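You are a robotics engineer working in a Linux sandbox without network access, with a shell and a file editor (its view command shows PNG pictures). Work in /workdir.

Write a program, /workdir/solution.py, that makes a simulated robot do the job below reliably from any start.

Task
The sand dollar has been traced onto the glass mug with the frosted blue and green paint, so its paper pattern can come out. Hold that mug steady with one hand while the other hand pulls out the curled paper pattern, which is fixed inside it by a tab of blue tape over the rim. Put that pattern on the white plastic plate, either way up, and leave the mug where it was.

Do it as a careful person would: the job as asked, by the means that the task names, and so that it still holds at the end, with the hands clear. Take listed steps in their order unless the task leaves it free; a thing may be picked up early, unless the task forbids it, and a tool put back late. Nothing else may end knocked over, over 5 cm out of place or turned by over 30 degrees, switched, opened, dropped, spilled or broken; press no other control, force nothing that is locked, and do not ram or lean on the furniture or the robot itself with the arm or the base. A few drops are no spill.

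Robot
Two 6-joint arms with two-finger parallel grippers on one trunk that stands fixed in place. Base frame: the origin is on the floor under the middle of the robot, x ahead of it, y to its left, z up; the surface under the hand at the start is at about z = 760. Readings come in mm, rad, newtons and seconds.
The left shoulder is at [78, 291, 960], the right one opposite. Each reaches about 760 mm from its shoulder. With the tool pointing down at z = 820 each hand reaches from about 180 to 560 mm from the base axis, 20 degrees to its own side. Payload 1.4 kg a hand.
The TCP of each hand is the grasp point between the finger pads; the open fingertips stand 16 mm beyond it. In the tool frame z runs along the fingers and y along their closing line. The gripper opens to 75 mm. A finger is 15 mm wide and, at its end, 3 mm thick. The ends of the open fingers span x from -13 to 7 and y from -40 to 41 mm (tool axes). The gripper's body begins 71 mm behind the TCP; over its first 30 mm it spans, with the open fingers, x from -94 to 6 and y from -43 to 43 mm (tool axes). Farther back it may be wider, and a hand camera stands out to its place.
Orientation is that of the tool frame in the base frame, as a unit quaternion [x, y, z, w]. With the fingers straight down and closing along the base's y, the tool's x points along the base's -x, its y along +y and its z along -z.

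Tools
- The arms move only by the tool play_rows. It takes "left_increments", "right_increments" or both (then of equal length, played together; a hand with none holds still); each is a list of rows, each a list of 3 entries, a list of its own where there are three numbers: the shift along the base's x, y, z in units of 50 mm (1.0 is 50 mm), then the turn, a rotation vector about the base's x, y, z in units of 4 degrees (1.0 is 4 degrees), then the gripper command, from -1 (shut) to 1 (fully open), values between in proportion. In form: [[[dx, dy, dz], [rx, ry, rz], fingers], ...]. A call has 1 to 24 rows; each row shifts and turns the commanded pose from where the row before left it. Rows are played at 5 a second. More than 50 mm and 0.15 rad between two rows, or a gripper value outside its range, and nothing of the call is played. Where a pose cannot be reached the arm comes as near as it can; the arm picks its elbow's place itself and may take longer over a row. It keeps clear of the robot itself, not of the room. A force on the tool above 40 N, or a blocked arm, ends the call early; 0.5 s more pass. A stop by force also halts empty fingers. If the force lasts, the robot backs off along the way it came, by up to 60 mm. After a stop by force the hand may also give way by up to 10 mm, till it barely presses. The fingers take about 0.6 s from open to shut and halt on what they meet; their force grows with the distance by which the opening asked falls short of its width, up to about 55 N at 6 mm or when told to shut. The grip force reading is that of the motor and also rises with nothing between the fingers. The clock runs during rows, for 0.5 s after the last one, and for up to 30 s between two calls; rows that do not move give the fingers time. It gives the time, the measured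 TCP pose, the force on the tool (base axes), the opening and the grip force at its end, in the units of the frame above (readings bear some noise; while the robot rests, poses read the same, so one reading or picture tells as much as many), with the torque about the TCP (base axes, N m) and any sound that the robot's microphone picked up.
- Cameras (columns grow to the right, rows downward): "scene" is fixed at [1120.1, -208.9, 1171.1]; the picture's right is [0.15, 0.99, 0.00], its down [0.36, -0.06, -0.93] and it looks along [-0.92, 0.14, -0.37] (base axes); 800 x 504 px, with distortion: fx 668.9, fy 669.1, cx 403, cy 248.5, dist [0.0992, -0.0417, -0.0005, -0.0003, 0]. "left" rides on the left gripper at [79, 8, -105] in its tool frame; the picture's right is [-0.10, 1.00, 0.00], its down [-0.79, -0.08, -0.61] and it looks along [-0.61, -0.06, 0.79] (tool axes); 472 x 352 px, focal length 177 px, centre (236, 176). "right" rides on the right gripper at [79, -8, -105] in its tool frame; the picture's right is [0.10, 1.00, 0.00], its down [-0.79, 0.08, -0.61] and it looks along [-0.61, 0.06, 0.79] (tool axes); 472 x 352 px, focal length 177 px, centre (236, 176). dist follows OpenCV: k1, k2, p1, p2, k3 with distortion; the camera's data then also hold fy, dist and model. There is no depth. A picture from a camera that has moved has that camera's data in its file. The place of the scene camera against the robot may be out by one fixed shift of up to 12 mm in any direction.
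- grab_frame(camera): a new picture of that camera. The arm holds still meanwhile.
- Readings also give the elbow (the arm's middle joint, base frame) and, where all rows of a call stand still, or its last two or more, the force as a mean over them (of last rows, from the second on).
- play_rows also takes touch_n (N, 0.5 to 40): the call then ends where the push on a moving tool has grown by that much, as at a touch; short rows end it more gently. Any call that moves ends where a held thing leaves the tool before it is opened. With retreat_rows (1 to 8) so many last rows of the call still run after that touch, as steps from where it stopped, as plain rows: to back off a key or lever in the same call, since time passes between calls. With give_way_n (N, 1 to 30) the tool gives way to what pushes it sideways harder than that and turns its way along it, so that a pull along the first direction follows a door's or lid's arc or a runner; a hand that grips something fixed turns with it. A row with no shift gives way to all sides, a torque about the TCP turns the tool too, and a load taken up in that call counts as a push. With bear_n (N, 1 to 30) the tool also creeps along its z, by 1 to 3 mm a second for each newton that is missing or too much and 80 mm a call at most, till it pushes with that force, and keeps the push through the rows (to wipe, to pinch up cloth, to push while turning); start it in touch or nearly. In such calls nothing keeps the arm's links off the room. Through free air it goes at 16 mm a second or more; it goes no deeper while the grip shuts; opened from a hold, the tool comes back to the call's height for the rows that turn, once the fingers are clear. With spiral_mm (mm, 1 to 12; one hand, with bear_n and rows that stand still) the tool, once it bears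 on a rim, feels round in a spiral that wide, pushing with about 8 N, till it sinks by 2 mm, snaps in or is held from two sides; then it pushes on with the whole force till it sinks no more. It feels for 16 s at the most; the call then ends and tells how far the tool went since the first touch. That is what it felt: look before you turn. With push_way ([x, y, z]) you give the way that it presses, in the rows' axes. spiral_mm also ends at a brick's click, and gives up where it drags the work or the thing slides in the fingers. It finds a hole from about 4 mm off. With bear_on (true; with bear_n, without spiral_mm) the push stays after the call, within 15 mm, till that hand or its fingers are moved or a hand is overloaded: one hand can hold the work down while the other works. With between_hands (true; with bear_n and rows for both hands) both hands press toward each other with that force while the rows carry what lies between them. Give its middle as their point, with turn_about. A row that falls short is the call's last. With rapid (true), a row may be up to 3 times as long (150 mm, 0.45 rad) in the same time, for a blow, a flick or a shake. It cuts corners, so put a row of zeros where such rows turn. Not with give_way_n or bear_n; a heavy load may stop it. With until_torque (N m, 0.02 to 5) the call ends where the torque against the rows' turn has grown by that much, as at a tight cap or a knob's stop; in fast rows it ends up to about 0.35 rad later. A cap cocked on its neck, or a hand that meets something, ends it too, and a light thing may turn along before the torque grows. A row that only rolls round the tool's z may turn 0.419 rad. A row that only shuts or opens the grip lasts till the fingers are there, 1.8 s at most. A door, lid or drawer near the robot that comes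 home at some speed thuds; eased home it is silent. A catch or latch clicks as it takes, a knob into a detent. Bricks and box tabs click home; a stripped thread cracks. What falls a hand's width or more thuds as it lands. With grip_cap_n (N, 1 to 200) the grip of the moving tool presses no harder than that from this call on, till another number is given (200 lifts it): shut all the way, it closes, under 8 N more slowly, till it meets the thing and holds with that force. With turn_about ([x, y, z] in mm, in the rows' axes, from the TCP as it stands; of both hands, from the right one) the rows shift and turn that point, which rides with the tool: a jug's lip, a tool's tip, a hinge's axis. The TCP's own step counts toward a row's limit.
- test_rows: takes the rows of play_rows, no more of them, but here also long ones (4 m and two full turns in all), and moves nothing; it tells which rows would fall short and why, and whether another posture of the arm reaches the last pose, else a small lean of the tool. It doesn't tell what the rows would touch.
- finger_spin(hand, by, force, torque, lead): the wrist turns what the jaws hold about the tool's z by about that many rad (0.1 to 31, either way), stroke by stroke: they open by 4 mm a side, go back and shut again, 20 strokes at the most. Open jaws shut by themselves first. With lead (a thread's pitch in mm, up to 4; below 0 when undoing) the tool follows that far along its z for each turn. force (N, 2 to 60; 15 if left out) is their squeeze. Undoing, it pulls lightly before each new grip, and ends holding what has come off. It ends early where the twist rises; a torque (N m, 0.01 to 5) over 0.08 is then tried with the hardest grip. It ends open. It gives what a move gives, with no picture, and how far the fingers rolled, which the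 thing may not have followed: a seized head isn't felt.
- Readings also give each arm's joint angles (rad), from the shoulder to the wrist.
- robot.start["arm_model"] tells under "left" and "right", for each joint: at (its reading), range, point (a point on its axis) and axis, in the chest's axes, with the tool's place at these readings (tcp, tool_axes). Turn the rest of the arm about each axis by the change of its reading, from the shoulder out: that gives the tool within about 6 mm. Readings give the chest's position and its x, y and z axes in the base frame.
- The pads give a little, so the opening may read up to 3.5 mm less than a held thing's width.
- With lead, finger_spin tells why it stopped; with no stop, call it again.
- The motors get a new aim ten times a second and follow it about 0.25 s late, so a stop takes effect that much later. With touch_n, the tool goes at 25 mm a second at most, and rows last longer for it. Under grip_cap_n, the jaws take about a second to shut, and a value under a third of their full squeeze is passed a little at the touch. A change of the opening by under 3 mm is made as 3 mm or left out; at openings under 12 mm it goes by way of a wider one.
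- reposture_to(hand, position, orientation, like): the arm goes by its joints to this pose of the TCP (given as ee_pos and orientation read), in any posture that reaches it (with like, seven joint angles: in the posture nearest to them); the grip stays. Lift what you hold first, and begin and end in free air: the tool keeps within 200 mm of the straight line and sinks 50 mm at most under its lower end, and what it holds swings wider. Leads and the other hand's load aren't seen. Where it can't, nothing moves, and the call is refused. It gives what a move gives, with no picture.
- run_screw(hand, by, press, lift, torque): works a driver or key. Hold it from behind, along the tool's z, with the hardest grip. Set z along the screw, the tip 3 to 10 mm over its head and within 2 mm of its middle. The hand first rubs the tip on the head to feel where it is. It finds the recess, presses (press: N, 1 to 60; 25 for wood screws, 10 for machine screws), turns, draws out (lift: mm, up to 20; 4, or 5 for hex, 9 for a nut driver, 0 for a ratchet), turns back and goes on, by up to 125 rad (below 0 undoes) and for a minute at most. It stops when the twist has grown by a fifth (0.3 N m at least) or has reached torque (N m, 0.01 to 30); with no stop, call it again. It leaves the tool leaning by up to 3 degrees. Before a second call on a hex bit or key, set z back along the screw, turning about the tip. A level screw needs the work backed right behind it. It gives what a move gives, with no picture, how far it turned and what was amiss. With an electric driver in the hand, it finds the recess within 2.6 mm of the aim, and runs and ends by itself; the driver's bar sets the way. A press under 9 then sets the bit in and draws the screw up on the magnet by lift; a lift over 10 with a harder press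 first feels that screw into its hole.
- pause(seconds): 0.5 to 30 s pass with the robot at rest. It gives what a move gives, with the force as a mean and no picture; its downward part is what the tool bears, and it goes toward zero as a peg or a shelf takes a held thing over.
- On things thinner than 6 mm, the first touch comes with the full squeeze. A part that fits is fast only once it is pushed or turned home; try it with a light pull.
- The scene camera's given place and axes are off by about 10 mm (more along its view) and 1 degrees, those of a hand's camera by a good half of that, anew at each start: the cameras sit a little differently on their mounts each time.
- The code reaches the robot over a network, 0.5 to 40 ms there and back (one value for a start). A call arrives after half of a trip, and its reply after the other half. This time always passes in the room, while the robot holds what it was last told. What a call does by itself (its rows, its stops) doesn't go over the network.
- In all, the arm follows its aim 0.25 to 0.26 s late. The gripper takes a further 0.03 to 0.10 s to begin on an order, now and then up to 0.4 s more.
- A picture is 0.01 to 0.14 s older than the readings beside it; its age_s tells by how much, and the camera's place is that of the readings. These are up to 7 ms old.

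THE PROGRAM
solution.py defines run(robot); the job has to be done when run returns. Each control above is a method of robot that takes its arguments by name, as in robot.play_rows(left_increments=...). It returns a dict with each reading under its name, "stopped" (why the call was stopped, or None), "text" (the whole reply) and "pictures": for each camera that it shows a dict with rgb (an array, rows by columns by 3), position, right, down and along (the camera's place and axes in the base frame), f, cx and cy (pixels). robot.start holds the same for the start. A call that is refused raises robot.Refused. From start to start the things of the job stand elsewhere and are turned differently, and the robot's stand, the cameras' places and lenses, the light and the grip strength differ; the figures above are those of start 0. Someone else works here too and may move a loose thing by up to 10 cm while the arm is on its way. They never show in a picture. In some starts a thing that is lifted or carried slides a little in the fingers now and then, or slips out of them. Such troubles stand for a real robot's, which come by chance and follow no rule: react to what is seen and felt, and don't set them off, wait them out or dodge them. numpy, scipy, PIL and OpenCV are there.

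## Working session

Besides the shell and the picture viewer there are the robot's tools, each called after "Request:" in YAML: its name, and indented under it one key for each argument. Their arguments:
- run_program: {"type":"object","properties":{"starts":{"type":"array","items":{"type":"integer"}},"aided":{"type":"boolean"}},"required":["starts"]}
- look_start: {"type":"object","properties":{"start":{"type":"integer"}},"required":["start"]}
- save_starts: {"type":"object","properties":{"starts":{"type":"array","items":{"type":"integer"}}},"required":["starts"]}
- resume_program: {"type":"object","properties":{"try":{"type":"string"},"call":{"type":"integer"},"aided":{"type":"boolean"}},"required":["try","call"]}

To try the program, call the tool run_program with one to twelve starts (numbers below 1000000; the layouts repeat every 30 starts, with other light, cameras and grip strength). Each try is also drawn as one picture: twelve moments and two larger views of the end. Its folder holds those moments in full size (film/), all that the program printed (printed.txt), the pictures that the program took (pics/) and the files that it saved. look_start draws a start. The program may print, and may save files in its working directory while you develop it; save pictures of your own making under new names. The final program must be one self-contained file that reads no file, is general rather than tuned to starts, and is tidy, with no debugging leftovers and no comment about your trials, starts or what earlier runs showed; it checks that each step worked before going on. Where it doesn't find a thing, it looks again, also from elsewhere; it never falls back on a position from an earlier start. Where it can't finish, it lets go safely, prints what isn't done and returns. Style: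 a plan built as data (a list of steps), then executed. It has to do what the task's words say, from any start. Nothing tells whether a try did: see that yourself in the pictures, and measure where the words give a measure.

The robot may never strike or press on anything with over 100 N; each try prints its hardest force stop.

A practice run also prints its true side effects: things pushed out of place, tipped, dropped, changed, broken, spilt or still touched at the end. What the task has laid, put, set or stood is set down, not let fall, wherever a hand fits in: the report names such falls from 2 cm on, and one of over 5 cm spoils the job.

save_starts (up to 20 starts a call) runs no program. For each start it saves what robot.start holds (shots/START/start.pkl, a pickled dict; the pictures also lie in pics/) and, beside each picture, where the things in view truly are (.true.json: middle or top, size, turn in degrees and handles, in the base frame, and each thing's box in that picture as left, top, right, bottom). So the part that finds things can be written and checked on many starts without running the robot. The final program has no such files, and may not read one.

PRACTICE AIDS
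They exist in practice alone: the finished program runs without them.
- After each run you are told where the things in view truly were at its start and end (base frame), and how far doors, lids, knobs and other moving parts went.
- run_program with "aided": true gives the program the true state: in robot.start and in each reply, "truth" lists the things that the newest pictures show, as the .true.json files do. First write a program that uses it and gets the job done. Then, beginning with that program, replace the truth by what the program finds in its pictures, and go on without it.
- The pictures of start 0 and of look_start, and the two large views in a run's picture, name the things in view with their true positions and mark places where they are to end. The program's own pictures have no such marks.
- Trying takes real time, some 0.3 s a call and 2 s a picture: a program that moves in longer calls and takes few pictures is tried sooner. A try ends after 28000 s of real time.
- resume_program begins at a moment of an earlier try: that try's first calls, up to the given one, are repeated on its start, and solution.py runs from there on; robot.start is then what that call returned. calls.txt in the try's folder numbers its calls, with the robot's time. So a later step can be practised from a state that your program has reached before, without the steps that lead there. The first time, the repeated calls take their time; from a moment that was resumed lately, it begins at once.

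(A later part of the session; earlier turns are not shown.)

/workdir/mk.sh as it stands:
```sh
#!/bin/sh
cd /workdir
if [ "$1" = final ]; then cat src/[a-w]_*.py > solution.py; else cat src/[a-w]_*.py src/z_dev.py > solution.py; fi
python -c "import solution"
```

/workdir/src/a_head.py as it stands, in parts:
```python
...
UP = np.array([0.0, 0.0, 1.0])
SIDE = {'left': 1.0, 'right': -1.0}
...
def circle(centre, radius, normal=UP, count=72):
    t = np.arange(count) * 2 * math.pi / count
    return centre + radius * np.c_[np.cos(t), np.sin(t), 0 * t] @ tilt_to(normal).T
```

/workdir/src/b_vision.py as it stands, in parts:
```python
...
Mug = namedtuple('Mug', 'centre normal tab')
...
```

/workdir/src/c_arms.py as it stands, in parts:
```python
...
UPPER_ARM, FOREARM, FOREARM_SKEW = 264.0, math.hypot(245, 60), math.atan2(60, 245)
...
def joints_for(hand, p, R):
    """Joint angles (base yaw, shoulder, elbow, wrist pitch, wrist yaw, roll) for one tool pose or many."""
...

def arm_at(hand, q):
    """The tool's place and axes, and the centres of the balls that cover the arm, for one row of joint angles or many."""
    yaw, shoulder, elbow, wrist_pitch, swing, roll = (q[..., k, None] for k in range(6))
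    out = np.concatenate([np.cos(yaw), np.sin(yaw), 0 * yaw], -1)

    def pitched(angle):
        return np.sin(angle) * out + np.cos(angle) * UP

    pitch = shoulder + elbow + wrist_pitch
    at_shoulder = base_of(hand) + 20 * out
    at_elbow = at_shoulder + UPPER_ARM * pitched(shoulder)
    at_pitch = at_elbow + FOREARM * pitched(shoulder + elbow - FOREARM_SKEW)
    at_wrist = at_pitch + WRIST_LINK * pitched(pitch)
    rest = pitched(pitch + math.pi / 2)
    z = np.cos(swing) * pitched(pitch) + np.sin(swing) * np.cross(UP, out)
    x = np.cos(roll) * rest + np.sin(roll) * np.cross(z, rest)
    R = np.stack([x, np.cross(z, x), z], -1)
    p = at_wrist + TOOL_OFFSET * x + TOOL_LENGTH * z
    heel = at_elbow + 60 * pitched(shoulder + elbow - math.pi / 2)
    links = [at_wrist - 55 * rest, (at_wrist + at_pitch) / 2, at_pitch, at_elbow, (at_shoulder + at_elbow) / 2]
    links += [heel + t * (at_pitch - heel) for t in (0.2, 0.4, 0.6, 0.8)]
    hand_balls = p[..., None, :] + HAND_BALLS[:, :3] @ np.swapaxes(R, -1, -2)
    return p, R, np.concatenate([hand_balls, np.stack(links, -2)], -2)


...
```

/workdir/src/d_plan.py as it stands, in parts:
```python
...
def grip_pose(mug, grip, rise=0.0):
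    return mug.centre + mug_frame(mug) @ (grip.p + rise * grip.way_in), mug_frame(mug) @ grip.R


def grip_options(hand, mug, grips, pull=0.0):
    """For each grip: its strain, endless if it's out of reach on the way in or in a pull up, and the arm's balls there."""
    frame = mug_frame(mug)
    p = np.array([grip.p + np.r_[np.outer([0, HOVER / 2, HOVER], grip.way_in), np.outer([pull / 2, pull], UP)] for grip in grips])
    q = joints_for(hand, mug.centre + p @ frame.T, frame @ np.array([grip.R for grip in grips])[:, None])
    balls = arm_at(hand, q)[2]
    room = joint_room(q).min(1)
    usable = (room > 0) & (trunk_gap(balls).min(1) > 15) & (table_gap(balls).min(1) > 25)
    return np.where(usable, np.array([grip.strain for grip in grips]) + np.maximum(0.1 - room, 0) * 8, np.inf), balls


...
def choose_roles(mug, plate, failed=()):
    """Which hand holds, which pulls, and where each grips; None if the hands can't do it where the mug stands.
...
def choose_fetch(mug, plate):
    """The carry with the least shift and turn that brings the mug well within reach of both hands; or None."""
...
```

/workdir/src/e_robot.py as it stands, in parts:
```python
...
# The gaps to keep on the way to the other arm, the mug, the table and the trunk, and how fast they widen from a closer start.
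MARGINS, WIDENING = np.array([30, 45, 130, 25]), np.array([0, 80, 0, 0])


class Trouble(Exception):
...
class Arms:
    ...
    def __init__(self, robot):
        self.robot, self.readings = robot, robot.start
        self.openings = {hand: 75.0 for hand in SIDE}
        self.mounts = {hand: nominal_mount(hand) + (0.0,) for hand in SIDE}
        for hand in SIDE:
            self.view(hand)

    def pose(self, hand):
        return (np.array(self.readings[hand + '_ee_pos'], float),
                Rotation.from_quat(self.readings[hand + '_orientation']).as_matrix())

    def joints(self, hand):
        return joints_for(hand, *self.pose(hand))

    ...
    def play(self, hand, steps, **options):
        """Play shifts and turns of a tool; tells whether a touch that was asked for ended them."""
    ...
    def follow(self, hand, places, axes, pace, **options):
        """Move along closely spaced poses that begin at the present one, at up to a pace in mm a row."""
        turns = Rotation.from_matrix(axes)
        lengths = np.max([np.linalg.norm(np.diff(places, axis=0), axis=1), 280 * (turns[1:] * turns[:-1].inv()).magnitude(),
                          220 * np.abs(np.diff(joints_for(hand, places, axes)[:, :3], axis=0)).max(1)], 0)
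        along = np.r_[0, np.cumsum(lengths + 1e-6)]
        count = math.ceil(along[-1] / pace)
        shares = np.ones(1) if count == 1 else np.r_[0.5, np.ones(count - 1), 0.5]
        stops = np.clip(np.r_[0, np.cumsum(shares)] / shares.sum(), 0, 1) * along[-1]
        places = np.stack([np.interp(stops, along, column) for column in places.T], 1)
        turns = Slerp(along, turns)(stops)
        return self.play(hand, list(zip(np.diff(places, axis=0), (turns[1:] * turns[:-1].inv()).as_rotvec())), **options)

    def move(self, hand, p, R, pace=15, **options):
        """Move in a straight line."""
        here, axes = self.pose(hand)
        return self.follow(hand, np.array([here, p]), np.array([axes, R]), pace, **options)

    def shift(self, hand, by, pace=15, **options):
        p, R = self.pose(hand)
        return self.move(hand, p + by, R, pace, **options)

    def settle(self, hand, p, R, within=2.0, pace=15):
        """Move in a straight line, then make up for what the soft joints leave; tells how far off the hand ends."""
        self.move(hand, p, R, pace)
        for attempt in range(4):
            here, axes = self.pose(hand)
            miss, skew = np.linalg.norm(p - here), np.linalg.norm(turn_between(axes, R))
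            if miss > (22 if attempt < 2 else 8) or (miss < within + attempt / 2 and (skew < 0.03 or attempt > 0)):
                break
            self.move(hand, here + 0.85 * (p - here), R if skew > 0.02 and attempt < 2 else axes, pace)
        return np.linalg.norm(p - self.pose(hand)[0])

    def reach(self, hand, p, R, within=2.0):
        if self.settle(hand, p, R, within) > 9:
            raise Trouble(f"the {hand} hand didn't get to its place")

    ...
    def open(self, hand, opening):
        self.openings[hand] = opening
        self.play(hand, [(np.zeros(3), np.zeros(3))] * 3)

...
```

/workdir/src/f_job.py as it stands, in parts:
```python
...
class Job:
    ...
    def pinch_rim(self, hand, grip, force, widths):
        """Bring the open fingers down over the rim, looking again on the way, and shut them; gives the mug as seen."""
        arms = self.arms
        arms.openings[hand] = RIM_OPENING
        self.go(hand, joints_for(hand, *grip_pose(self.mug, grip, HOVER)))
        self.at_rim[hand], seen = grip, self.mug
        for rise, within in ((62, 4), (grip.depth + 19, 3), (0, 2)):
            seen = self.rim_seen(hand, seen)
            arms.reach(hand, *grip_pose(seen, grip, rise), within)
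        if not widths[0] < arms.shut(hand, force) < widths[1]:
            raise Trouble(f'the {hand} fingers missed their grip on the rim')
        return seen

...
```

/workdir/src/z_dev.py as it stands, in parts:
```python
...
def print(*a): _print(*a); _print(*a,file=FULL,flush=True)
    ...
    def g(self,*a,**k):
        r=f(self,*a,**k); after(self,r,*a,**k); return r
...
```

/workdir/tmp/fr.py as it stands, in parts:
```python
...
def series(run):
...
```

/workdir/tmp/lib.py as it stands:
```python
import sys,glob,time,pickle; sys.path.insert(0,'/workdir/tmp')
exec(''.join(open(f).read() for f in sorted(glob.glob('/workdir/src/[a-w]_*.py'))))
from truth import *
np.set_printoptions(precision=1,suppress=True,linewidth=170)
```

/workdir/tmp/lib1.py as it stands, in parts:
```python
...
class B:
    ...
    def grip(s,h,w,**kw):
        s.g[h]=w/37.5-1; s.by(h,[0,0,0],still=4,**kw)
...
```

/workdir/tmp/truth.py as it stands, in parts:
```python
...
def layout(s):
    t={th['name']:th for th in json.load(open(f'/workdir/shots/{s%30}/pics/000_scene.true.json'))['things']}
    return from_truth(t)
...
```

View /workdir/tmp/z.png

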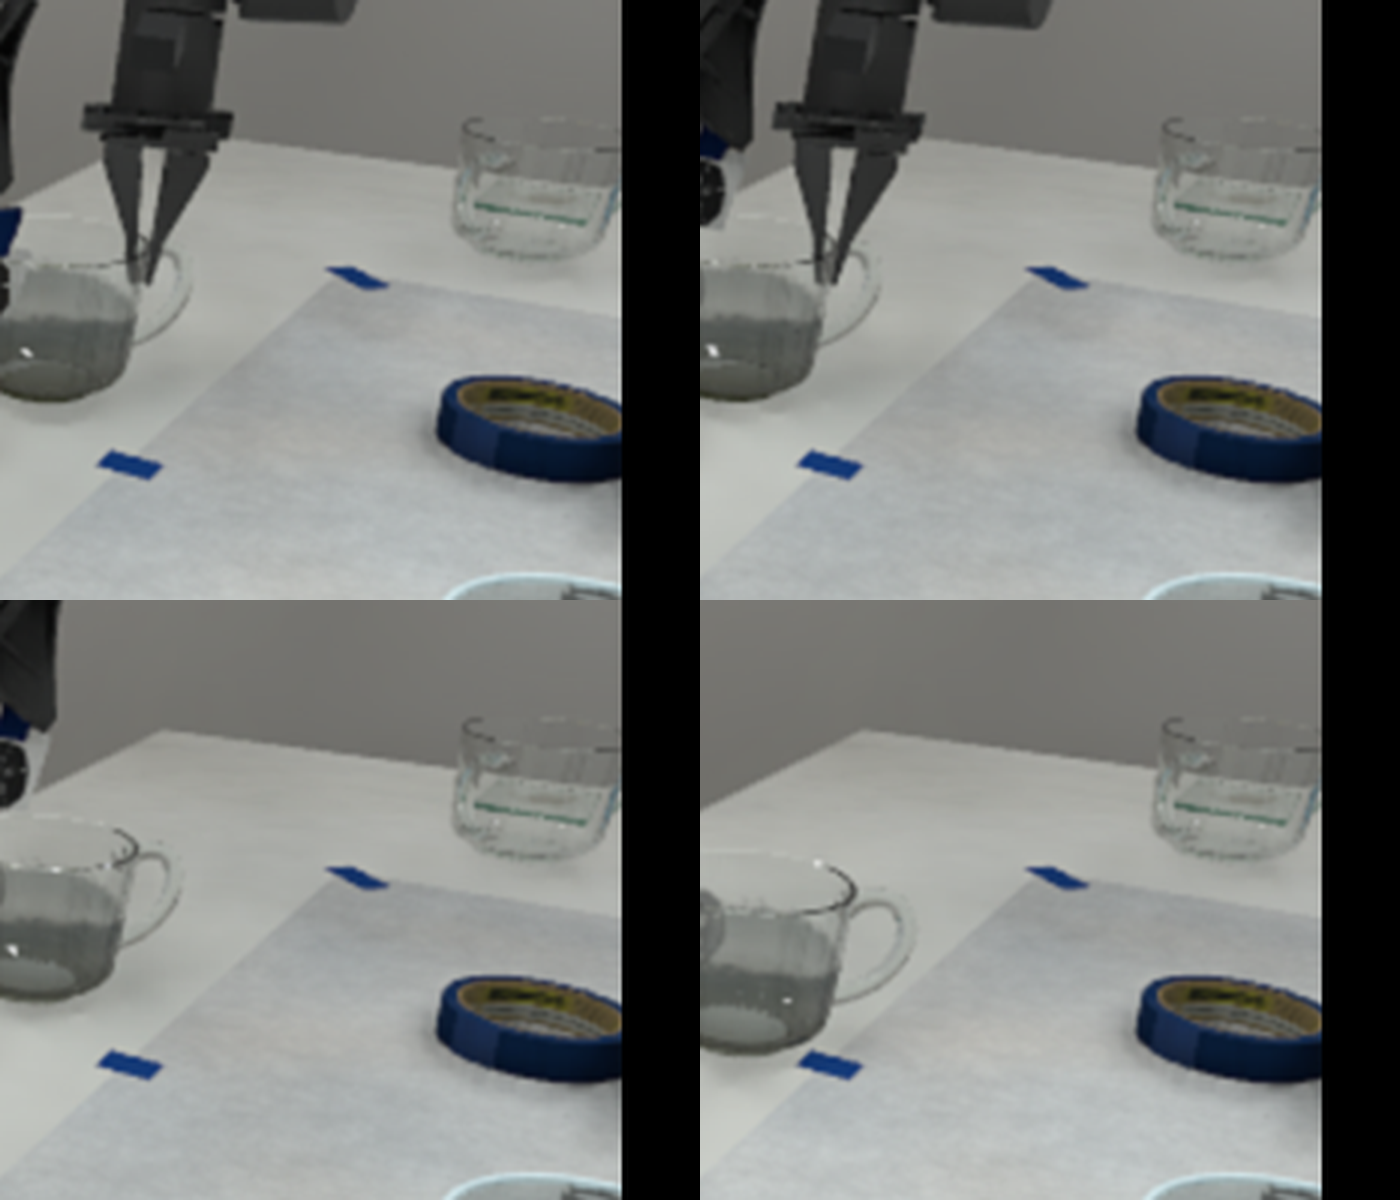

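```bash
cd /workdir/tmp && cat > plot.py <<'E'
import numpy as np, cv2
COL=[(200,0,0),(0,140,0),(0,0,220),(180,0,180),(0,140,200),(120,120,0),(0,0,0),(100,100,255),(255,120,60),(60,200,60),(130,130,130),(80,0,120)]
def panel(sets,xl,yl,title='',S=300):
    im=np.full((S,S,3),255,np.uint8)
    f=lambda x,y:(int((x-xl[0])/(xl[1]-xl[0])*S),int(S-(y-yl[0])/(yl[1]-yl[0])*S))
    for y in np.arange(-100,101,10): cv2.line(im,f(xl[0],y),f(xl[1],y),(150,)*3 if y==0 else (230,)*3)
    cv2.line(im,f(0,yl[0]),f(0,yl[1]),(150,)*3)
    for k,(x,y) in enumerate(sets):
        for a,b in zip(x,y): cv2.circle(im,f(a,b),2,COL[k%12],-1)
    cv2.putText(im,title,(4,14),0,0.42,(0,0,0)); cv2.rectangle(im,(0,0),(S-1,S-1),(0,0,0)); return im
E
cat > fr2.py <<'E'
from fr import *
from plot import *
D=[]
for run in sorted(glob.glob('/workdir/runs/%s_*'%sys.argv[1])):
  o=series(run.split('/')[-1])
  for h in SIDE:
    prev=None; rows=[]
    for e in o[h]:
        qc=joints_for(h,*e['c']); qm=joints_for(h,*e['m'])
        if e['r'].get('stopped'): print(run[-8:],h,e['r']['time_s'],e['r']['stopped'][:80],e['m'][0]-e['c'][0]); break
        if prev is not None and np.abs(qc-prev[0]).max()>1e-4 and e['r'][h+'_width']>14:
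            rows.append(np.r_[qc-prev[1],qm-prev[1],qm-qc,qm, e['n']])
        prev=(qc,qm)
    A=np.array(rows)*1000; D.append(A)
    print(run[-8:],h,'w',[ (int(np.median(A[(A[:,j]>30),12+j])) if (A[:,j]>30).any() else None, int(np.median(A[(A[:,j]<-30),12+j])) if (A[:,j]<-30).any() else None) for j in range(6)])
r1=[panel([(np.arcsinh(A[:,j]/20),A[:,12+j]) for A in D],(-5,5),(-35,35),'e vs asinh(c-m0) j%d'%j) for j in range(6)]
r2=[panel([(A[:,j],A[:,6+j]) for A in D],(-50,50),(-50,50),'dm vs c-m0') for j in range(6)]
r3=[panel([(A[np.abs(A[:,j])>30,18+j],(-A[:,12+j]*np.sign(A[:,j]))[np.abs(A[:,j])>30]) for A in D],(-2000,2500),(-10,35),'w vs q') for j in range(6)]
cv2.imwrite('z.png',np.vstack([np.hstack(r) for r in (r1,r2,r3)]))
E
python3 fr2.py 017
```

```text
_start12 left w [(-4, 2), (-11, 15), (-2, 7), (-4, 9), (0, 15), (5, 15)]
_start12 right 53.3 stopped in row 6 (right hand): the force on the tool changed by as much as was a [-6.4 -3.9  4.9]
_start12 right w [(-1, 7), (-9, 9), (-10, -3), (2, 11), (None, 1), (-1, None)]
_start19 left w [(-4, 1), (-10, 17), (-9, 1), (-5, 8), (-8, 5), (-6, 2)]
_start19 right w [(-1, 7), (-14, 7), (-1, 10), (-9, 4), (-8, 8), (-4, 9)]
7_start2 left w [(-4, 3), (-11, 8), (-10, 8), (-10, 14), (-8, 6), (-2, 3)]
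7_start2 right w [(-5, 3), (-13, 10), (-8, 10), (-4, 10), (-6, 7), (0, 2)]
_start20 left 174.0 stopped in row 5 (left hand): the force on the tool changed by as much as was as [-5.  -6.9  4.9]
_start20 left w [(-5, 3), (-7, 18), (-13, 3), (-4, 9), (-4, 4), (-6, 3)]
_start20 right w [(0, 5), (-6, 8), (-6, -3), (-5, 9), (-7, 6), (-1, 5)]
_start27 left w [(-1, 5), (-7, 11), (-10, 6), (-5, 11), (-6, 6), (-5, 2)]
_start27 right w [(-3, 6), (-9, 6), (-1, -2), (-9, 11), (-3, 1), (-6, 4)]
7_start8 left w [(-5, 6), (-12, 12), (-5, 8), (-7, 7), (None, 3), (-6, 5)]
7_start8 right w [(-2, 3), (-10, 16), (-4, 6), (-2, 12), (-9, 3), (-5, 3)]
```

View /workdir/tmp/z.png

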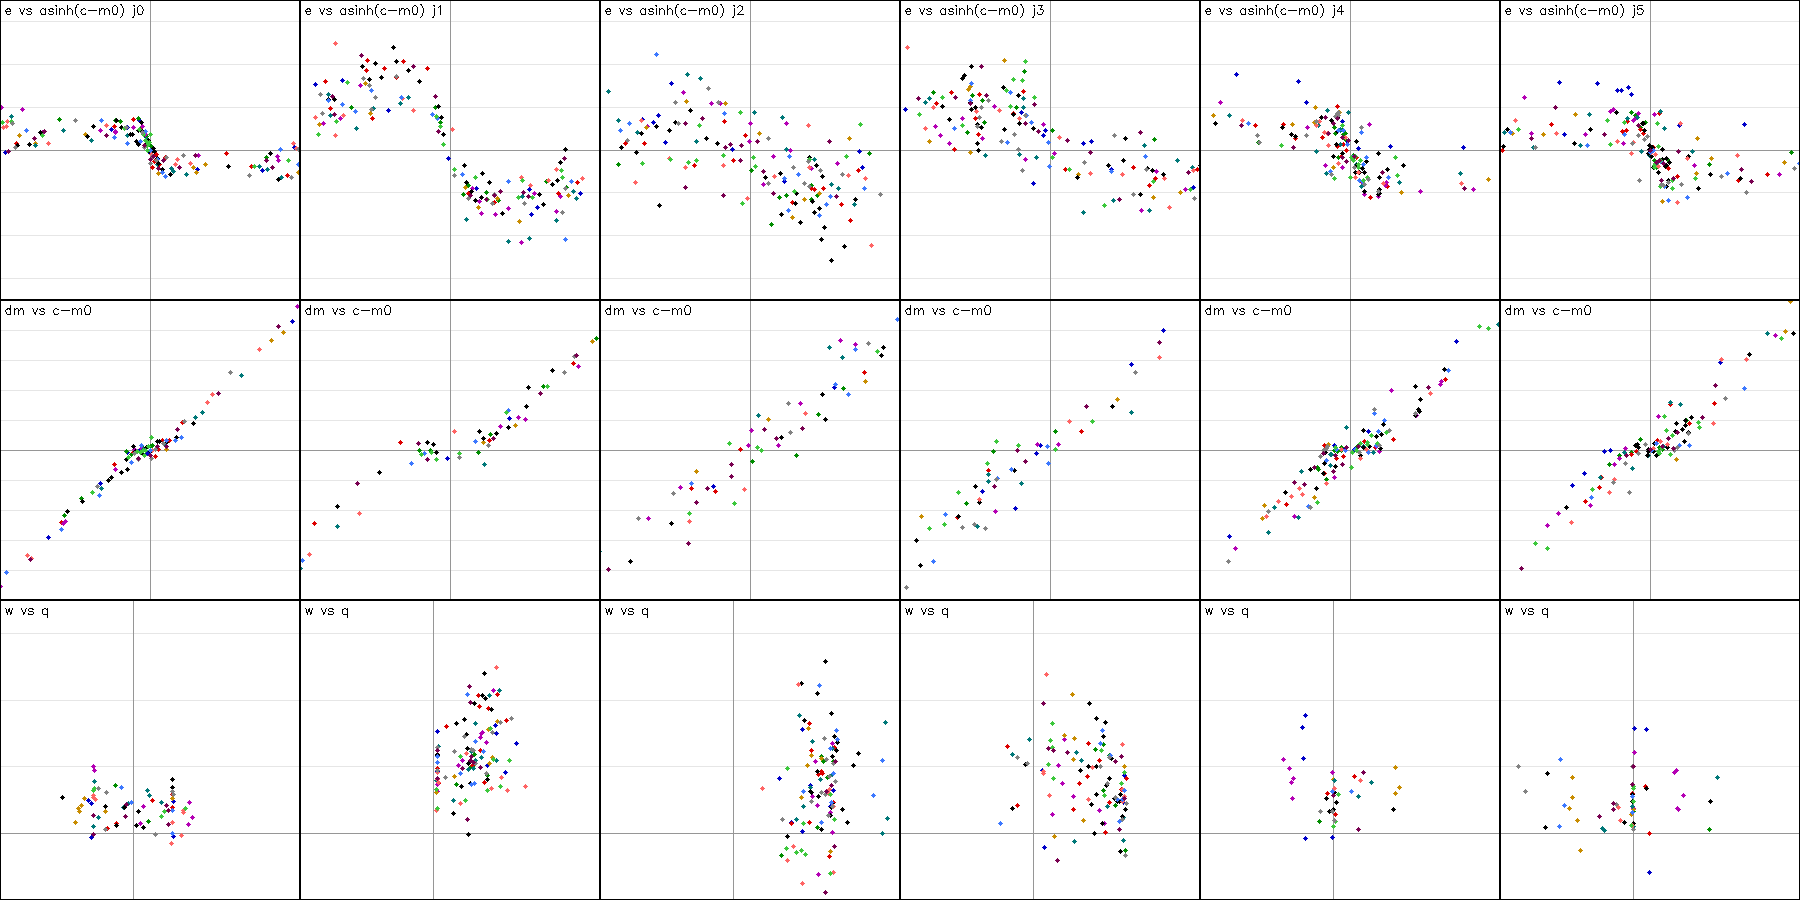

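```bash
cd /workdir/tmp && cat > fr3.py <<'E'
from fr import *
o=series('017_start27')
for h in ['right']:
    for e in o[h]:
        qm=joints_for(h,*e['m']); qc=joints_for(h,*e['c']); raw=np.array(e['r'][h+'_joint angles'])
        print('%5.1f'%e['r']['time_s'],np.round(raw*1000).astype(int),np.round(qm*1000).astype(int),np.round(qc*1000).astype(int),e['r'][h+'_ee_pos'],e['r'][h+'_orientation'])
E
python3 fr3.py
```

```text
  0.0 [ 812  380    0 1503 1257 1576  808] [ 811  379 1503 1256   -7  809] [ 811  379 1503 1256   -7  809] [271.9, -32.4, 946.7] [-0.001, 1.0, -0.001, 0.004]
  4.1 [ 461  400    0 1457 1073 1573    3] [ 461  400 1457 1075   -2    4] [ 457  412 1451 1069    0   -1] [402.1, -130.5, 947.2] [-0.225, 0.969, 0.023, 0.102]
 15.6 [ 782  813    0 1091  293 1532  -28] [ 781  814 1090  295   39  -29] [ 785  820 1093  287   41  -30] [504.9, 148.4, 941.5] [-0.359, 0.815, 0.183, 0.416]
 18.6 [ 780  899    0 1030  281 1492    9] [ 779  898 1030  281   80    8] [ 779  909 1032  265   85   15] [508.2, 161.7, 916.9] [-0.352, 0.82, 0.205, 0.401]
 22.9 [ 778 1004    0  946  258 1487   14] [ 779 1003  949  255   85   16] [ 775 1011  952  241   92   25] [518.6, 173.2, 888.3] [-0.35, 0.821, 0.209, 0.4]
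 23.7 [ 777 1004    0  948  258 1484   14] [ 776 1002  949  257   87   14] [ 771 1007  953  244   95   23] [519.5, 172.1, 888.9] [-0.35, 0.821, 0.209, 0.4]
 25.1 [ 778 1145    0  808  255 1487   23] [ 780 1146  805  259   82   23] [ 776 1157  807  239   88   30] [530.6, 186.1, 855.5] [-0.347, 0.823, 0.209, 0.399]
 25.9 [ 778 1155    0  792  251 1485   28] [ 779 1158  787  255   83   28] [ 777 1165  800  238   87   31] [533.0, 188.3, 855.5] [-0.344, 0.821, 0.212, 0.402]
 26.6 [ 778 1155    0  819  230 1487   28] [ 779 1155  820  230   85   27] [ 778 1154  829  219   87   31] [531.3, 186.8, 848.2] [-0.345, 0.822, 0.212, 0.4]
 27.4 [ 780 1155    0  819  230 1487   28] [ 780 1154  821  230   85   28] [ 778 1149  822  232   86   31] [530.8, 187.2, 848.4] [-0.345, 0.822, 0.212, 0.4]
 28.1 [ 780 1154    0  819  241 1487   28] [ 780 1153  823  239   84   27] [ 778 1145  814  244   87   31] [529.5, 185.7, 847.0] [-0.346, 0.824, 0.21, 0.396]
 31.3 [ 780 1154    0  808  244 1480   38] [ 780 1153  810  244   90   38] [ 778 1145  814  244   87   31] [529.9, 187.9, 851.3] [-0.342, 0.824, 0.216, 0.397]
 56.0 [ 780 1152    0  808  243 1478   40] [ 779 1151  812  239   95   40] [ 778 1145  814  244   87   31] [529.8, 188.7, 852.8] [-0.342, 0.823, 0.219, 0.398]
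 58.1 [ 764  860    0 1059  284 1473   26] [ 765  860 1059  286   98   27] [ 760  844 1060  299  101   21] [507.9, 154.2, 927.8] [-0.342, 0.823, 0.214, 0.399]
 63.4 [-602   70    0 1459 1370 1567   -5] [-602   69 1461 1369    2   -4] [-608   65 1455 1378    1  -11] [303.8, -467.1, 1049.5] [0.292, 0.949, -0.035, 0.116]
 88.8 [ 421  480    0 1440 1016 1567    3] [ 419  480 1440 1016    3    2] [ 422  485 1441 1004   -2    1] [423.9, -137.2, 922.5] [-0.206, 0.973, 0.023, 0.1]
 92.4 [-583   54    0 1511 1326 1585   12] [-583   53 1510 1327  -14   13] [-589   47 1512 1335   -8    7] [305.9, -464.2, 1041.7] [0.292, 0.948, -0.042, 0.118]
```

```bash
cd /workdir && python3 - <<'E'
def sub(path, old, new):
    s=open(path).read(); assert s.count(old)==1,(path,old,s.count(old)); open(path,'w').write(s.replace(old,new))
sub('src/e_robot.py','''MARGINS, WIDENING = np.array([30, 45, 130, 25]), np.array([0, 80, 0, 0])
''','''MARGINS, WIDENING = np.array([30, 45, 130, 25]), np.array([0, 80, 0, 0])
LAG = np.array([3.5, 9.5, 6, 6.5, 5, 4]) / 1000  # how far friction keeps each joint behind its command
''')
sub('src/e_robot.py','''        self.mounts = {hand''','''        self.leads = {hand: np.zeros(6) for hand in SIDE}  # how far the joints' commands are ahead of their readings
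        self.mounts = {hand''')
sub('src/e_robot.py','''        places = np.stack([np.interp(stops, along, column) for column in places.T], 1)
        turns = Slerp(along, turns)(stops)
        return self.play(hand, list(zip(np.diff(places, axis=0), (turns[1:] * turns[:-1].inv()).as_rotvec())), **options)
''','''        places = np.stack([np.interp(stops, along, column) for column in places.T], 1)
        return self.lead_through(hand, places, Slerp(along, turns)(stops).as_matrix(), **options)

    def lead_through(self, hand, places, axes, **options):
        """Play a row for each pose after the present one, with each joint's command ahead by what friction takes."""
        q, leads = joints_for(hand, places, axes), [self.leads[hand]]
        for step in np.diff(q, axis=0):
            leads.append(np.clip(leads[-1] + 5 * step, np.minimum(leads[0], -LAG), np.maximum(leads[0], LAG)))
        (plain, plain_axes, _), (ahead, ahead_axes, _) = arm_at(hand, q), arm_at(hand, q + leads)
        axes = ahead_axes @ np.swapaxes(plain_axes, 1, 2) @ axes
        self.leads[hand] = np.zeros(6)
        touched = self.play(hand, list(zip(np.diff(places + ahead - plain, axis=0), map(turn_between, axes, axes[1:]))), **options)
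        if not self.readings['stopped']:
            self.leads[hand] = np.clip(leads[-1] + 0.7 * (q[-1] - self.joints(hand)), -2 * LAG, 2 * LAG)
        return touched
''')
s=open('src/e_robot.py').read()
a=s.index('    def settle('); b=s.index('    def reach(')
s=s[:a]+'''    def settle(self, hand, p, R, within=2.5, pace=15):
        """Move in a straight line, then make up for what the soft joints leave; tells how far off the hand ends."""
        for attempt in range(4):
            self.move(hand, p, R, pace)
            miss = np.linalg.norm(p - self.pose(hand)[0])
            if not within + attempt * 0.7 < miss < 20 - 3 * attempt:
                break
        return miss

'''+s[b:]
s=s.replace("def reach(self, hand, p, R, within=2.0):","def reach(self, hand, p, R, within=2.5):")
open('src/e_robot.py','w').write(s)
sub('src/f_job.py','((62, 4), (grip.depth + 19, 3), (0, 2))','((62, 6), (grip.depth + 19, 4), (0, 2.5))')
E
./mk.sh; cat > tmp/slack.py <<'E'
from lib import *
def d(g): 
    return (round(math.degrees(math.atan2(g.p[1],g.p[0]))%360),round(math.degrees(math.asin(-g.R[2,0]))))
def slack(hand,mug,grip,up=0):
    p,R=grip_pose(mug,grip); q=joints_for(hand,p+up*UP,R); b=q[2]-FOREARM_SKEW
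    return UPPER_ARM+FOREARM-math.sqrt(UPPER_ARM**2+FOREARM**2+2*UPPER_ARM*FOREARM*math.cos(b))
for s in range(30):
    c,tab,plate=layout(s); mug=Mug(c,UP,tab); t=time.time(); r=choose_roles(mug,plate); pre=''
    if not r or r.cost>14:
        f=choose_fetch(mug,plate)
        if not f: print(s,None); continue
        pre='FETCH(%s) %s %s %s %.0f cost %.1f slack %.0f'%(r and round(r.cost,1),f.hand,d(f.grip),f.target.centre-c,math.degrees(f.target.tab-tab),f.cost,slack(f.hand,mug,f.grip)); mug=f.target; r=choose_roles(mug,plate)
    print(s,r.puller,'cost %.1f'%r.cost,d(r.pinch),d(r.hold),'slack pinch %.0f top %.0f hold %.0f'%(slack(r.puller,mug,r.pinch),slack(r.puller,mug,r.pinch,100),slack(r.holder,mug,r.hold)),pre,'%.1fs'%(time.time()-t))
E
cd tmp; python3 slack.py
```

```text
0 left cost 6.4 (4, 0) (179, 38) slack pinch 130 top 84 hold 31  0.6s
1 right cost 8.0 (352, 54) (145, 30) slack pinch 78 top 47 hold 103  0.1s
2 right cost 8.4 (352, 36) (158, 54) slack pinch 40 top 5 hold 51  0.1s
3 left cost 12.4 (352, 54) (126, 62) slack pinch 285 top 236 hold 49  0.1s
4 right cost 6.7 (352, 48) (192, -10) slack pinch 161 top 123 hold 84  0.1s
5 left cost 6.4 (4, 0) (179, 38) slack pinch 214 top 157 hold 62  0.1s
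6 right cost 5.9 (352, 42) (177, -10) slack pinch 198 top 152 hold 137  0.3s
7 left cost 7.3 (5, 12) (212, 54) slack pinch 157 top 106 hold 40  0.1s
8 left cost 6.6 (3, -12) (165, 46) slack pinch 116 top 74 hold 98  0.2s
9 left cost 7.8 (357, -12) (231, 62) slack pinch 73 top 35 hold 78  0.1s
10 left cost 9.3 (354, 18) (184, 62) slack pinch 75 top 33 hold 19  0.1s
11 left cost 7.1 (6, 18) (158, 54) slack pinch 112 top 66 hold 188  0.1s
12 right cost 6.4 (357, -12) (203, 54) slack pinch 106 top 65 hold 9 FETCH(None) right (89, 14) [0. 0. 0.] 65 cost 8.6 slack 104 6.4s
13 left cost 8.4 (352, 54) (119, 38) slack pinch 256 top 211 hold 46  0.1s
14 right cost 6.5 (356, -6) (206, 38) slack pinch 114 top 71 hold 233  0.6s
15 right cost 6.9 (8, 48) (205, 30) slack pinch 78 top 45 hold 60  0.2s
16 left cost 7.0 (4, 0) (179, 38) slack pinch 122 top 77 hold 108  0.4s
17 right cost 6.5 (8, 54) (193, -10) slack pinch 34 top 7 hold 95 FETCH(None) left (89, 22) [-64.1 -28.1   0. ] -20 cost 8.3 slack 66 4.5s
18 right cost 6.7 (355, 12) (175, 46) slack pinch 145 top 96 hold 161  0.1s
19 left cost 7.3 (6, 24) (197, 54) slack pinch 62 top 23 hold 58  0.1s
20 right cost 6.7 (8, 54) (208, -10) slack pinch 36 top 11 hold 80 FETCH(None) left (89, 14) [ -69.2 -144.2    0. ] 0 cost 9.4 slack 58 5.9s
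21 left cost 6.7 (5, 12) (195, 46) slack pinch 108 top 63 hold 156  0.2s
22 right cost 6.4 (357, -12) (205, 46) slack pinch 85 top 46 hold 134  0.1s
23 left cost 7.8 (5, 12) (180, 46) slack pinch 89 top 46 hold 213  0.2s
24 left cost 6.8 (4, 0) (179, 38) slack pinch 184 top 131 hold 105  0.1s
25 left cost 12.6 (352, 54) (126, 62) slack pinch 188 top 146 hold 29  0.1s
26 left cost 5.9 (4, -6) (164, 38) slack pinch 133 top 88 hold 239  0.3s
27 right cost 7.6 (8, 54) (223, -10) slack pinch 32 top 7 hold 59  0.2s
28 right cost 6.5 (6, 18) (175, 46) slack pinch 85 top 42 hold 116  0.2s
29 left cost 6.6 (4, 0) (179, 38) slack pinch 112 top 68 hold 92  0.1s
```

```bash
cd /workdir && python3 - <<'E'
def sub(path, old, new):
    s=open(path).read(); assert s.count(old)==1,(path,old,s.count(old)); open(path,'w').write(s.replace(old,new))
sub('src/c_arms.py','''def arm_at(hand, q):''','''def spare_reach(q):
    """How much farther the elbow can still stretch the arm."""
    return UPPER_ARM + FOREARM - np.sqrt(UPPER_ARM ** 2 + FOREARM ** 2 + 2 * UPPER_ARM * FOREARM * np.cos(q[..., 2] - FOREARM_SKEW))


def arm_at(hand, q):''')
sub('src/d_plan.py','''    return np.where(usable, np.array([grip.strain for grip in grips]) + np.maximum(0.1 - room, 0) * 8, np.inf), balls
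''','''    strain = np.maximum(0.1 - room, 0) * 8 + (np.maximum(42 - spare_reach(q[:, 0]), 0) / 14) ** 2
    return np.where(usable, strain + [grip.strain for grip in grips], np.inf), balls
''')
E
cd tmp; python3 slack.py | cut -c1-150 | egrep '^(0|2|3|7|10|12|13|17|20|25|27) '; cd ..; ./mk.sh
```

```text
0 left cost 6.3 (4, -6) (164, 38) slack pinch 128 top 83 hold 54  0.6s
2 right cost 8.4 (352, 36) (158, 54) slack pinch 40 top 5 hold 51  0.1s
3 left cost 12.4 (352, 54) (126, 62) slack pinch 285 top 236 hold 49  0.1s
7 left cost 7.3 (5, 12) (212, 54) slack pinch 157 top 106 hold 40  0.1s
10 left cost 12.1 (354, 18) (184, 62) slack pinch 75 top 33 hold 19  0.1s
12 right cost 6.3 (357, -12) (203, 54) slack pinch 120 top 78 hold 41 FETCH(None) right (89, 14) [-17.7  30.2   0. ] 65 cost 9.1 slack 104 9.2s
13 left cost 8.4 (352, 54) (119, 38) slack pinch 256 top 211 hold 46  0.1s
17 right cost 5.7 (8, 48) (178, -10) slack pinch 50 top 20 hold 109 FETCH(None) left (89, 22) [-100.8  -44.1    0. ] -20 cost 8.2 slack 66 5.7s
20 right cost 6.9 (8, 54) (208, -10) slack pinch 36 top 11 hold 80 FETCH(None) left (89, 14) [ -69.2 -144.2    0. ] 0 cost 9.5 slack 58 6.7s
25 left cost 13.4 (352, 54) (126, 62) slack pinch 188 top 146 hold 29  0.1s
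27 right cost 8.1 (8, 54) (223, -10) slack pinch 32 top 7 hold 59  0.2s
```

Request:
run_program:
  starts: [20,2,27,8,12,19,10,25]

```text
start 20: the program ran to its end; ended at 172 s after 98 calls; force stops 0; side effects: none; picture: runs/018_start20/film.png
truly, at the start (base frame, mm): painted glass mug middle [552.0, 403.0, 807.0], turned -110.0 degrees; taped pattern middle [502.0, 383.0, 822.0], turned -110.0 degrees; plastic plate middle [506.0, -13.0, 769.0], turned 59.0 degrees
truly, at the end (base frame, mm): painted glass mug middle [557.0, 398.0, 807.0], turned -107.0 degrees; taped pattern middle [498.0, -14.0, 769.0], turned 161.0 degrees; plastic plate middle [506.0, -13.0, 769.0], turned 59.0 degrees
roles right 5.9 (8, 48) (193, -10) fetched
Done.

start 2: the program ran to its end; ended at 90 s after 54 calls; force stops 0; side effects: none; picture: runs/018_start2/film.png
truly, at the start (base frame, mm): painted glass mug middle [556.0, -75.0, 807.0], turned 36.0 degrees; taped pattern middle [608.0, -86.0, 822.0], turned 36.0 degrees; plastic plate middle [518.0, -360.0, 769.0], turned 22.0 degrees; blank glass mug middle [713.0, 631.0, 807.0], turned 70.0 degrees
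truly, at the end (base frame, mm): painted glass mug middle [560.0, -75.0, 807.0], turned 39.0 degrees; taped pattern middle [506.0, -363.0, 774.0], turned -23.0 degrees; plastic plate middle [518.0, -360.0, 769.0], turned 22.0 degrees
truly, parts that move: grey bottle flip lid turns from 0 (shut) to 150 (open) degrees: -0 at the start, -0 to -0 on the way, -0 at the end; flow medium bottle flip lid turns from 0 (shut) to 150 (open) degrees: -0 at the start, -0 to -0 on the way, -0 at the end
roles right 9.3 (352, 42) (154, 62) 
Done.

start 27: the program ran to its end; ended at 89 s after 50 calls; force stops 0; side effects: none; picture: runs/018_start27/film.png
truly, at the start (base frame, mm): painted glass mug middle [506.0, 240.0, 807.0], turned -128.0 degrees; taped pattern middle [452.0, 237.0, 822.0], turned -128.0 degrees; plastic plate middle [455.0, -120.0, 769.0], turned -16.0 degrees
truly, at the end (base frame, mm): painted glass mug middle [502.0, 239.0, 807.0], turned -133.0 degrees; taped pattern middle [450.0, -118.0, 769.0], turned -164.0 degrees; plastic plate middle [455.0, -120.0, 769.0], turned -16.0 degrees; stirring stick middle [620.0, -500.0, 761.0], turned -84.0 degrees
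truly, parts that move: grey bottle flip lid turns from 0 (shut) to 150 (open) degrees: -0 at the start, -0 to -0 on the way, -0 at the end
roles right 8.3 (8, 54) (223, -10) 
Done.

start 8: the program ran to its end; ended at 94 s after 55 calls; force stops 0; side effects: none; picture: runs/018_start8/film.png
truly, at the start (base frame, mm): painted glass mug middle [470.0, 76.0, 807.0], turned -114.0 degrees; taped pattern middle [419.0, 59.0, 822.0], turned -114.0 degrees; plastic plate middle [416.0, -342.0, 769.0], turned -9.0 degrees; mixing cup middle [670.0, -385.0, 780.0], turned -90.0 degrees; blank glass mug middle [663.0, 681.0, 807.0], turned 70.0 degrees; stirring stick middle [620.0, -500.0, 761.0], turned -84.0 degrees
truly, at the end (base frame, mm): painted glass mug middle [470.0, 79.0, 807.0], turned -116.0 degrees; taped pattern middle [403.0, -334.0, 774.0], turned -119.0 degrees; plastic plate middle [417.0, -343.0, 769.0], turned -9.0 degrees; stirring stick middle [620.0, -500.0, 761.0], turned -84.0 degrees
truly, parts that move: grey bottle flip lid turns from 0 (shut) to 150 (open) degrees: -0 at the start, -0 to -0 on the way, -0 at the end
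roles left 6.6 (3, -12) (165, 46) 
Done.

start 12: the program ran to its end; ended at 174 s after 92 calls; force stops 0; side effects: none; picture: runs/018_start12/film.png
truly, at the start (base frame, mm): painted glass mug middle [533.0, -181.0, 807.0], turned -154.0 degrees; taped pattern middle [484.0, -161.0, 822.0], turned -154.0 degrees; plastic plate middle [461.0, -407.0, 769.0], turned 97.0 degrees
truly, at the end (base frame, mm): painted glass mug middle [537.0, -171.0, 807.0], turned -157.0 degrees; taped pattern middle [442.0, -420.0, 769.0], turned 78.0 degrees; plastic plate middle [461.0, -407.0, 769.0], turned 97.0 degrees
roles right 6.6 (357, -12) (203, 54) fetched
Done.

start 19: the program ran to its end; ended at 89 s after 54 calls; force stops 0; side effects: none; picture: runs/018_start19/film.png
truly, at the start (base frame, mm): painted glass mug middle [548.0, 106.0, 807.0], turned 146.0 degrees; taped pattern middle [541.0, 159.0, 822.0], turned 146.0 degrees; plastic plate middle [481.0, -248.0, 769.0], turned 2.0 degrees
truly, at the end (base frame, mm): painted glass mug middle [549.0, 110.0, 807.0], turned 144.0 degrees; taped pattern middle [470.0, -257.0, 769.0], turned 93.0 degrees; plastic plate middle [481.0, -248.0, 769.0], turned 2.0 degrees
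truly, parts that move: grey bottle flip lid turns from 0 (shut) to 150 (open) degrees: -0 at the start, -0 to -0 on the way, -0 at the end
roles left 7.3 (6, 24) (197, 54) 
Done.

start 10: the program ran to its end; ended at 102 s after 57 calls; force stops 0; side effects: none; picture: runs/018_start10/film.png
truly, at the start (base frame, mm): painted glass mug middle [452.0, 266.0, 807.0], turned 48.0 degrees; taped pattern middle [506.0, 265.0, 822.0], turned 48.0 degrees; plastic plate middle [476.0, -61.0, 769.0], turned -162.0 degrees
truly, at the end (base frame, mm): painted glass mug middle [453.0, 268.0, 807.0], turned 50.0 degrees; taped pattern middle [460.0, -58.0, 774.0], turned -50.0 degrees; plastic plate middle [476.0, -61.0, 769.0], turned -162.0 degrees; stirring stick middle [620.0, -500.0, 761.0], turned -84.0 degrees
roles left 12.6 (354, 18) (184, 62) 
Couldn't lay the pattern on the plate: the right arm has no clear way
Done.

start 25: the program ran to its end; ended at 90 s after 50 calls; force stops 0; side effects: none; picture: runs/018_start25/film.png
truly, at the start (base frame, mm): painted glass mug middle [520.0, 215.0, 807.0], turned -75.0 degrees; taped pattern middle [490.0, 170.0, 822.0], turned -75.0 degrees; plastic plate middle [428.0, -200.0, 769.0], turned -59.0 degrees
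truly, at the end (base frame, mm): painted glass mug middle [528.0, 217.0, 807.0], turned -81.0 degrees; taped pattern middle [426.0, -182.0, 774.0], turned -99.0 degrees; plastic plate middle [429.0, -201.0, 769.0], turned -60.0 degrees; stirring stick middle [620.0, -500.0, 761.0], turned -84.0 degrees
truly, parts that move: grey bottle flip lid turns from 0 (shut) to 150 (open) degrees: -0 at the start, -0 to -0 on the way, -0 at the end
roles left 14.0 (352, 54) (126, 62) 
Done.
```

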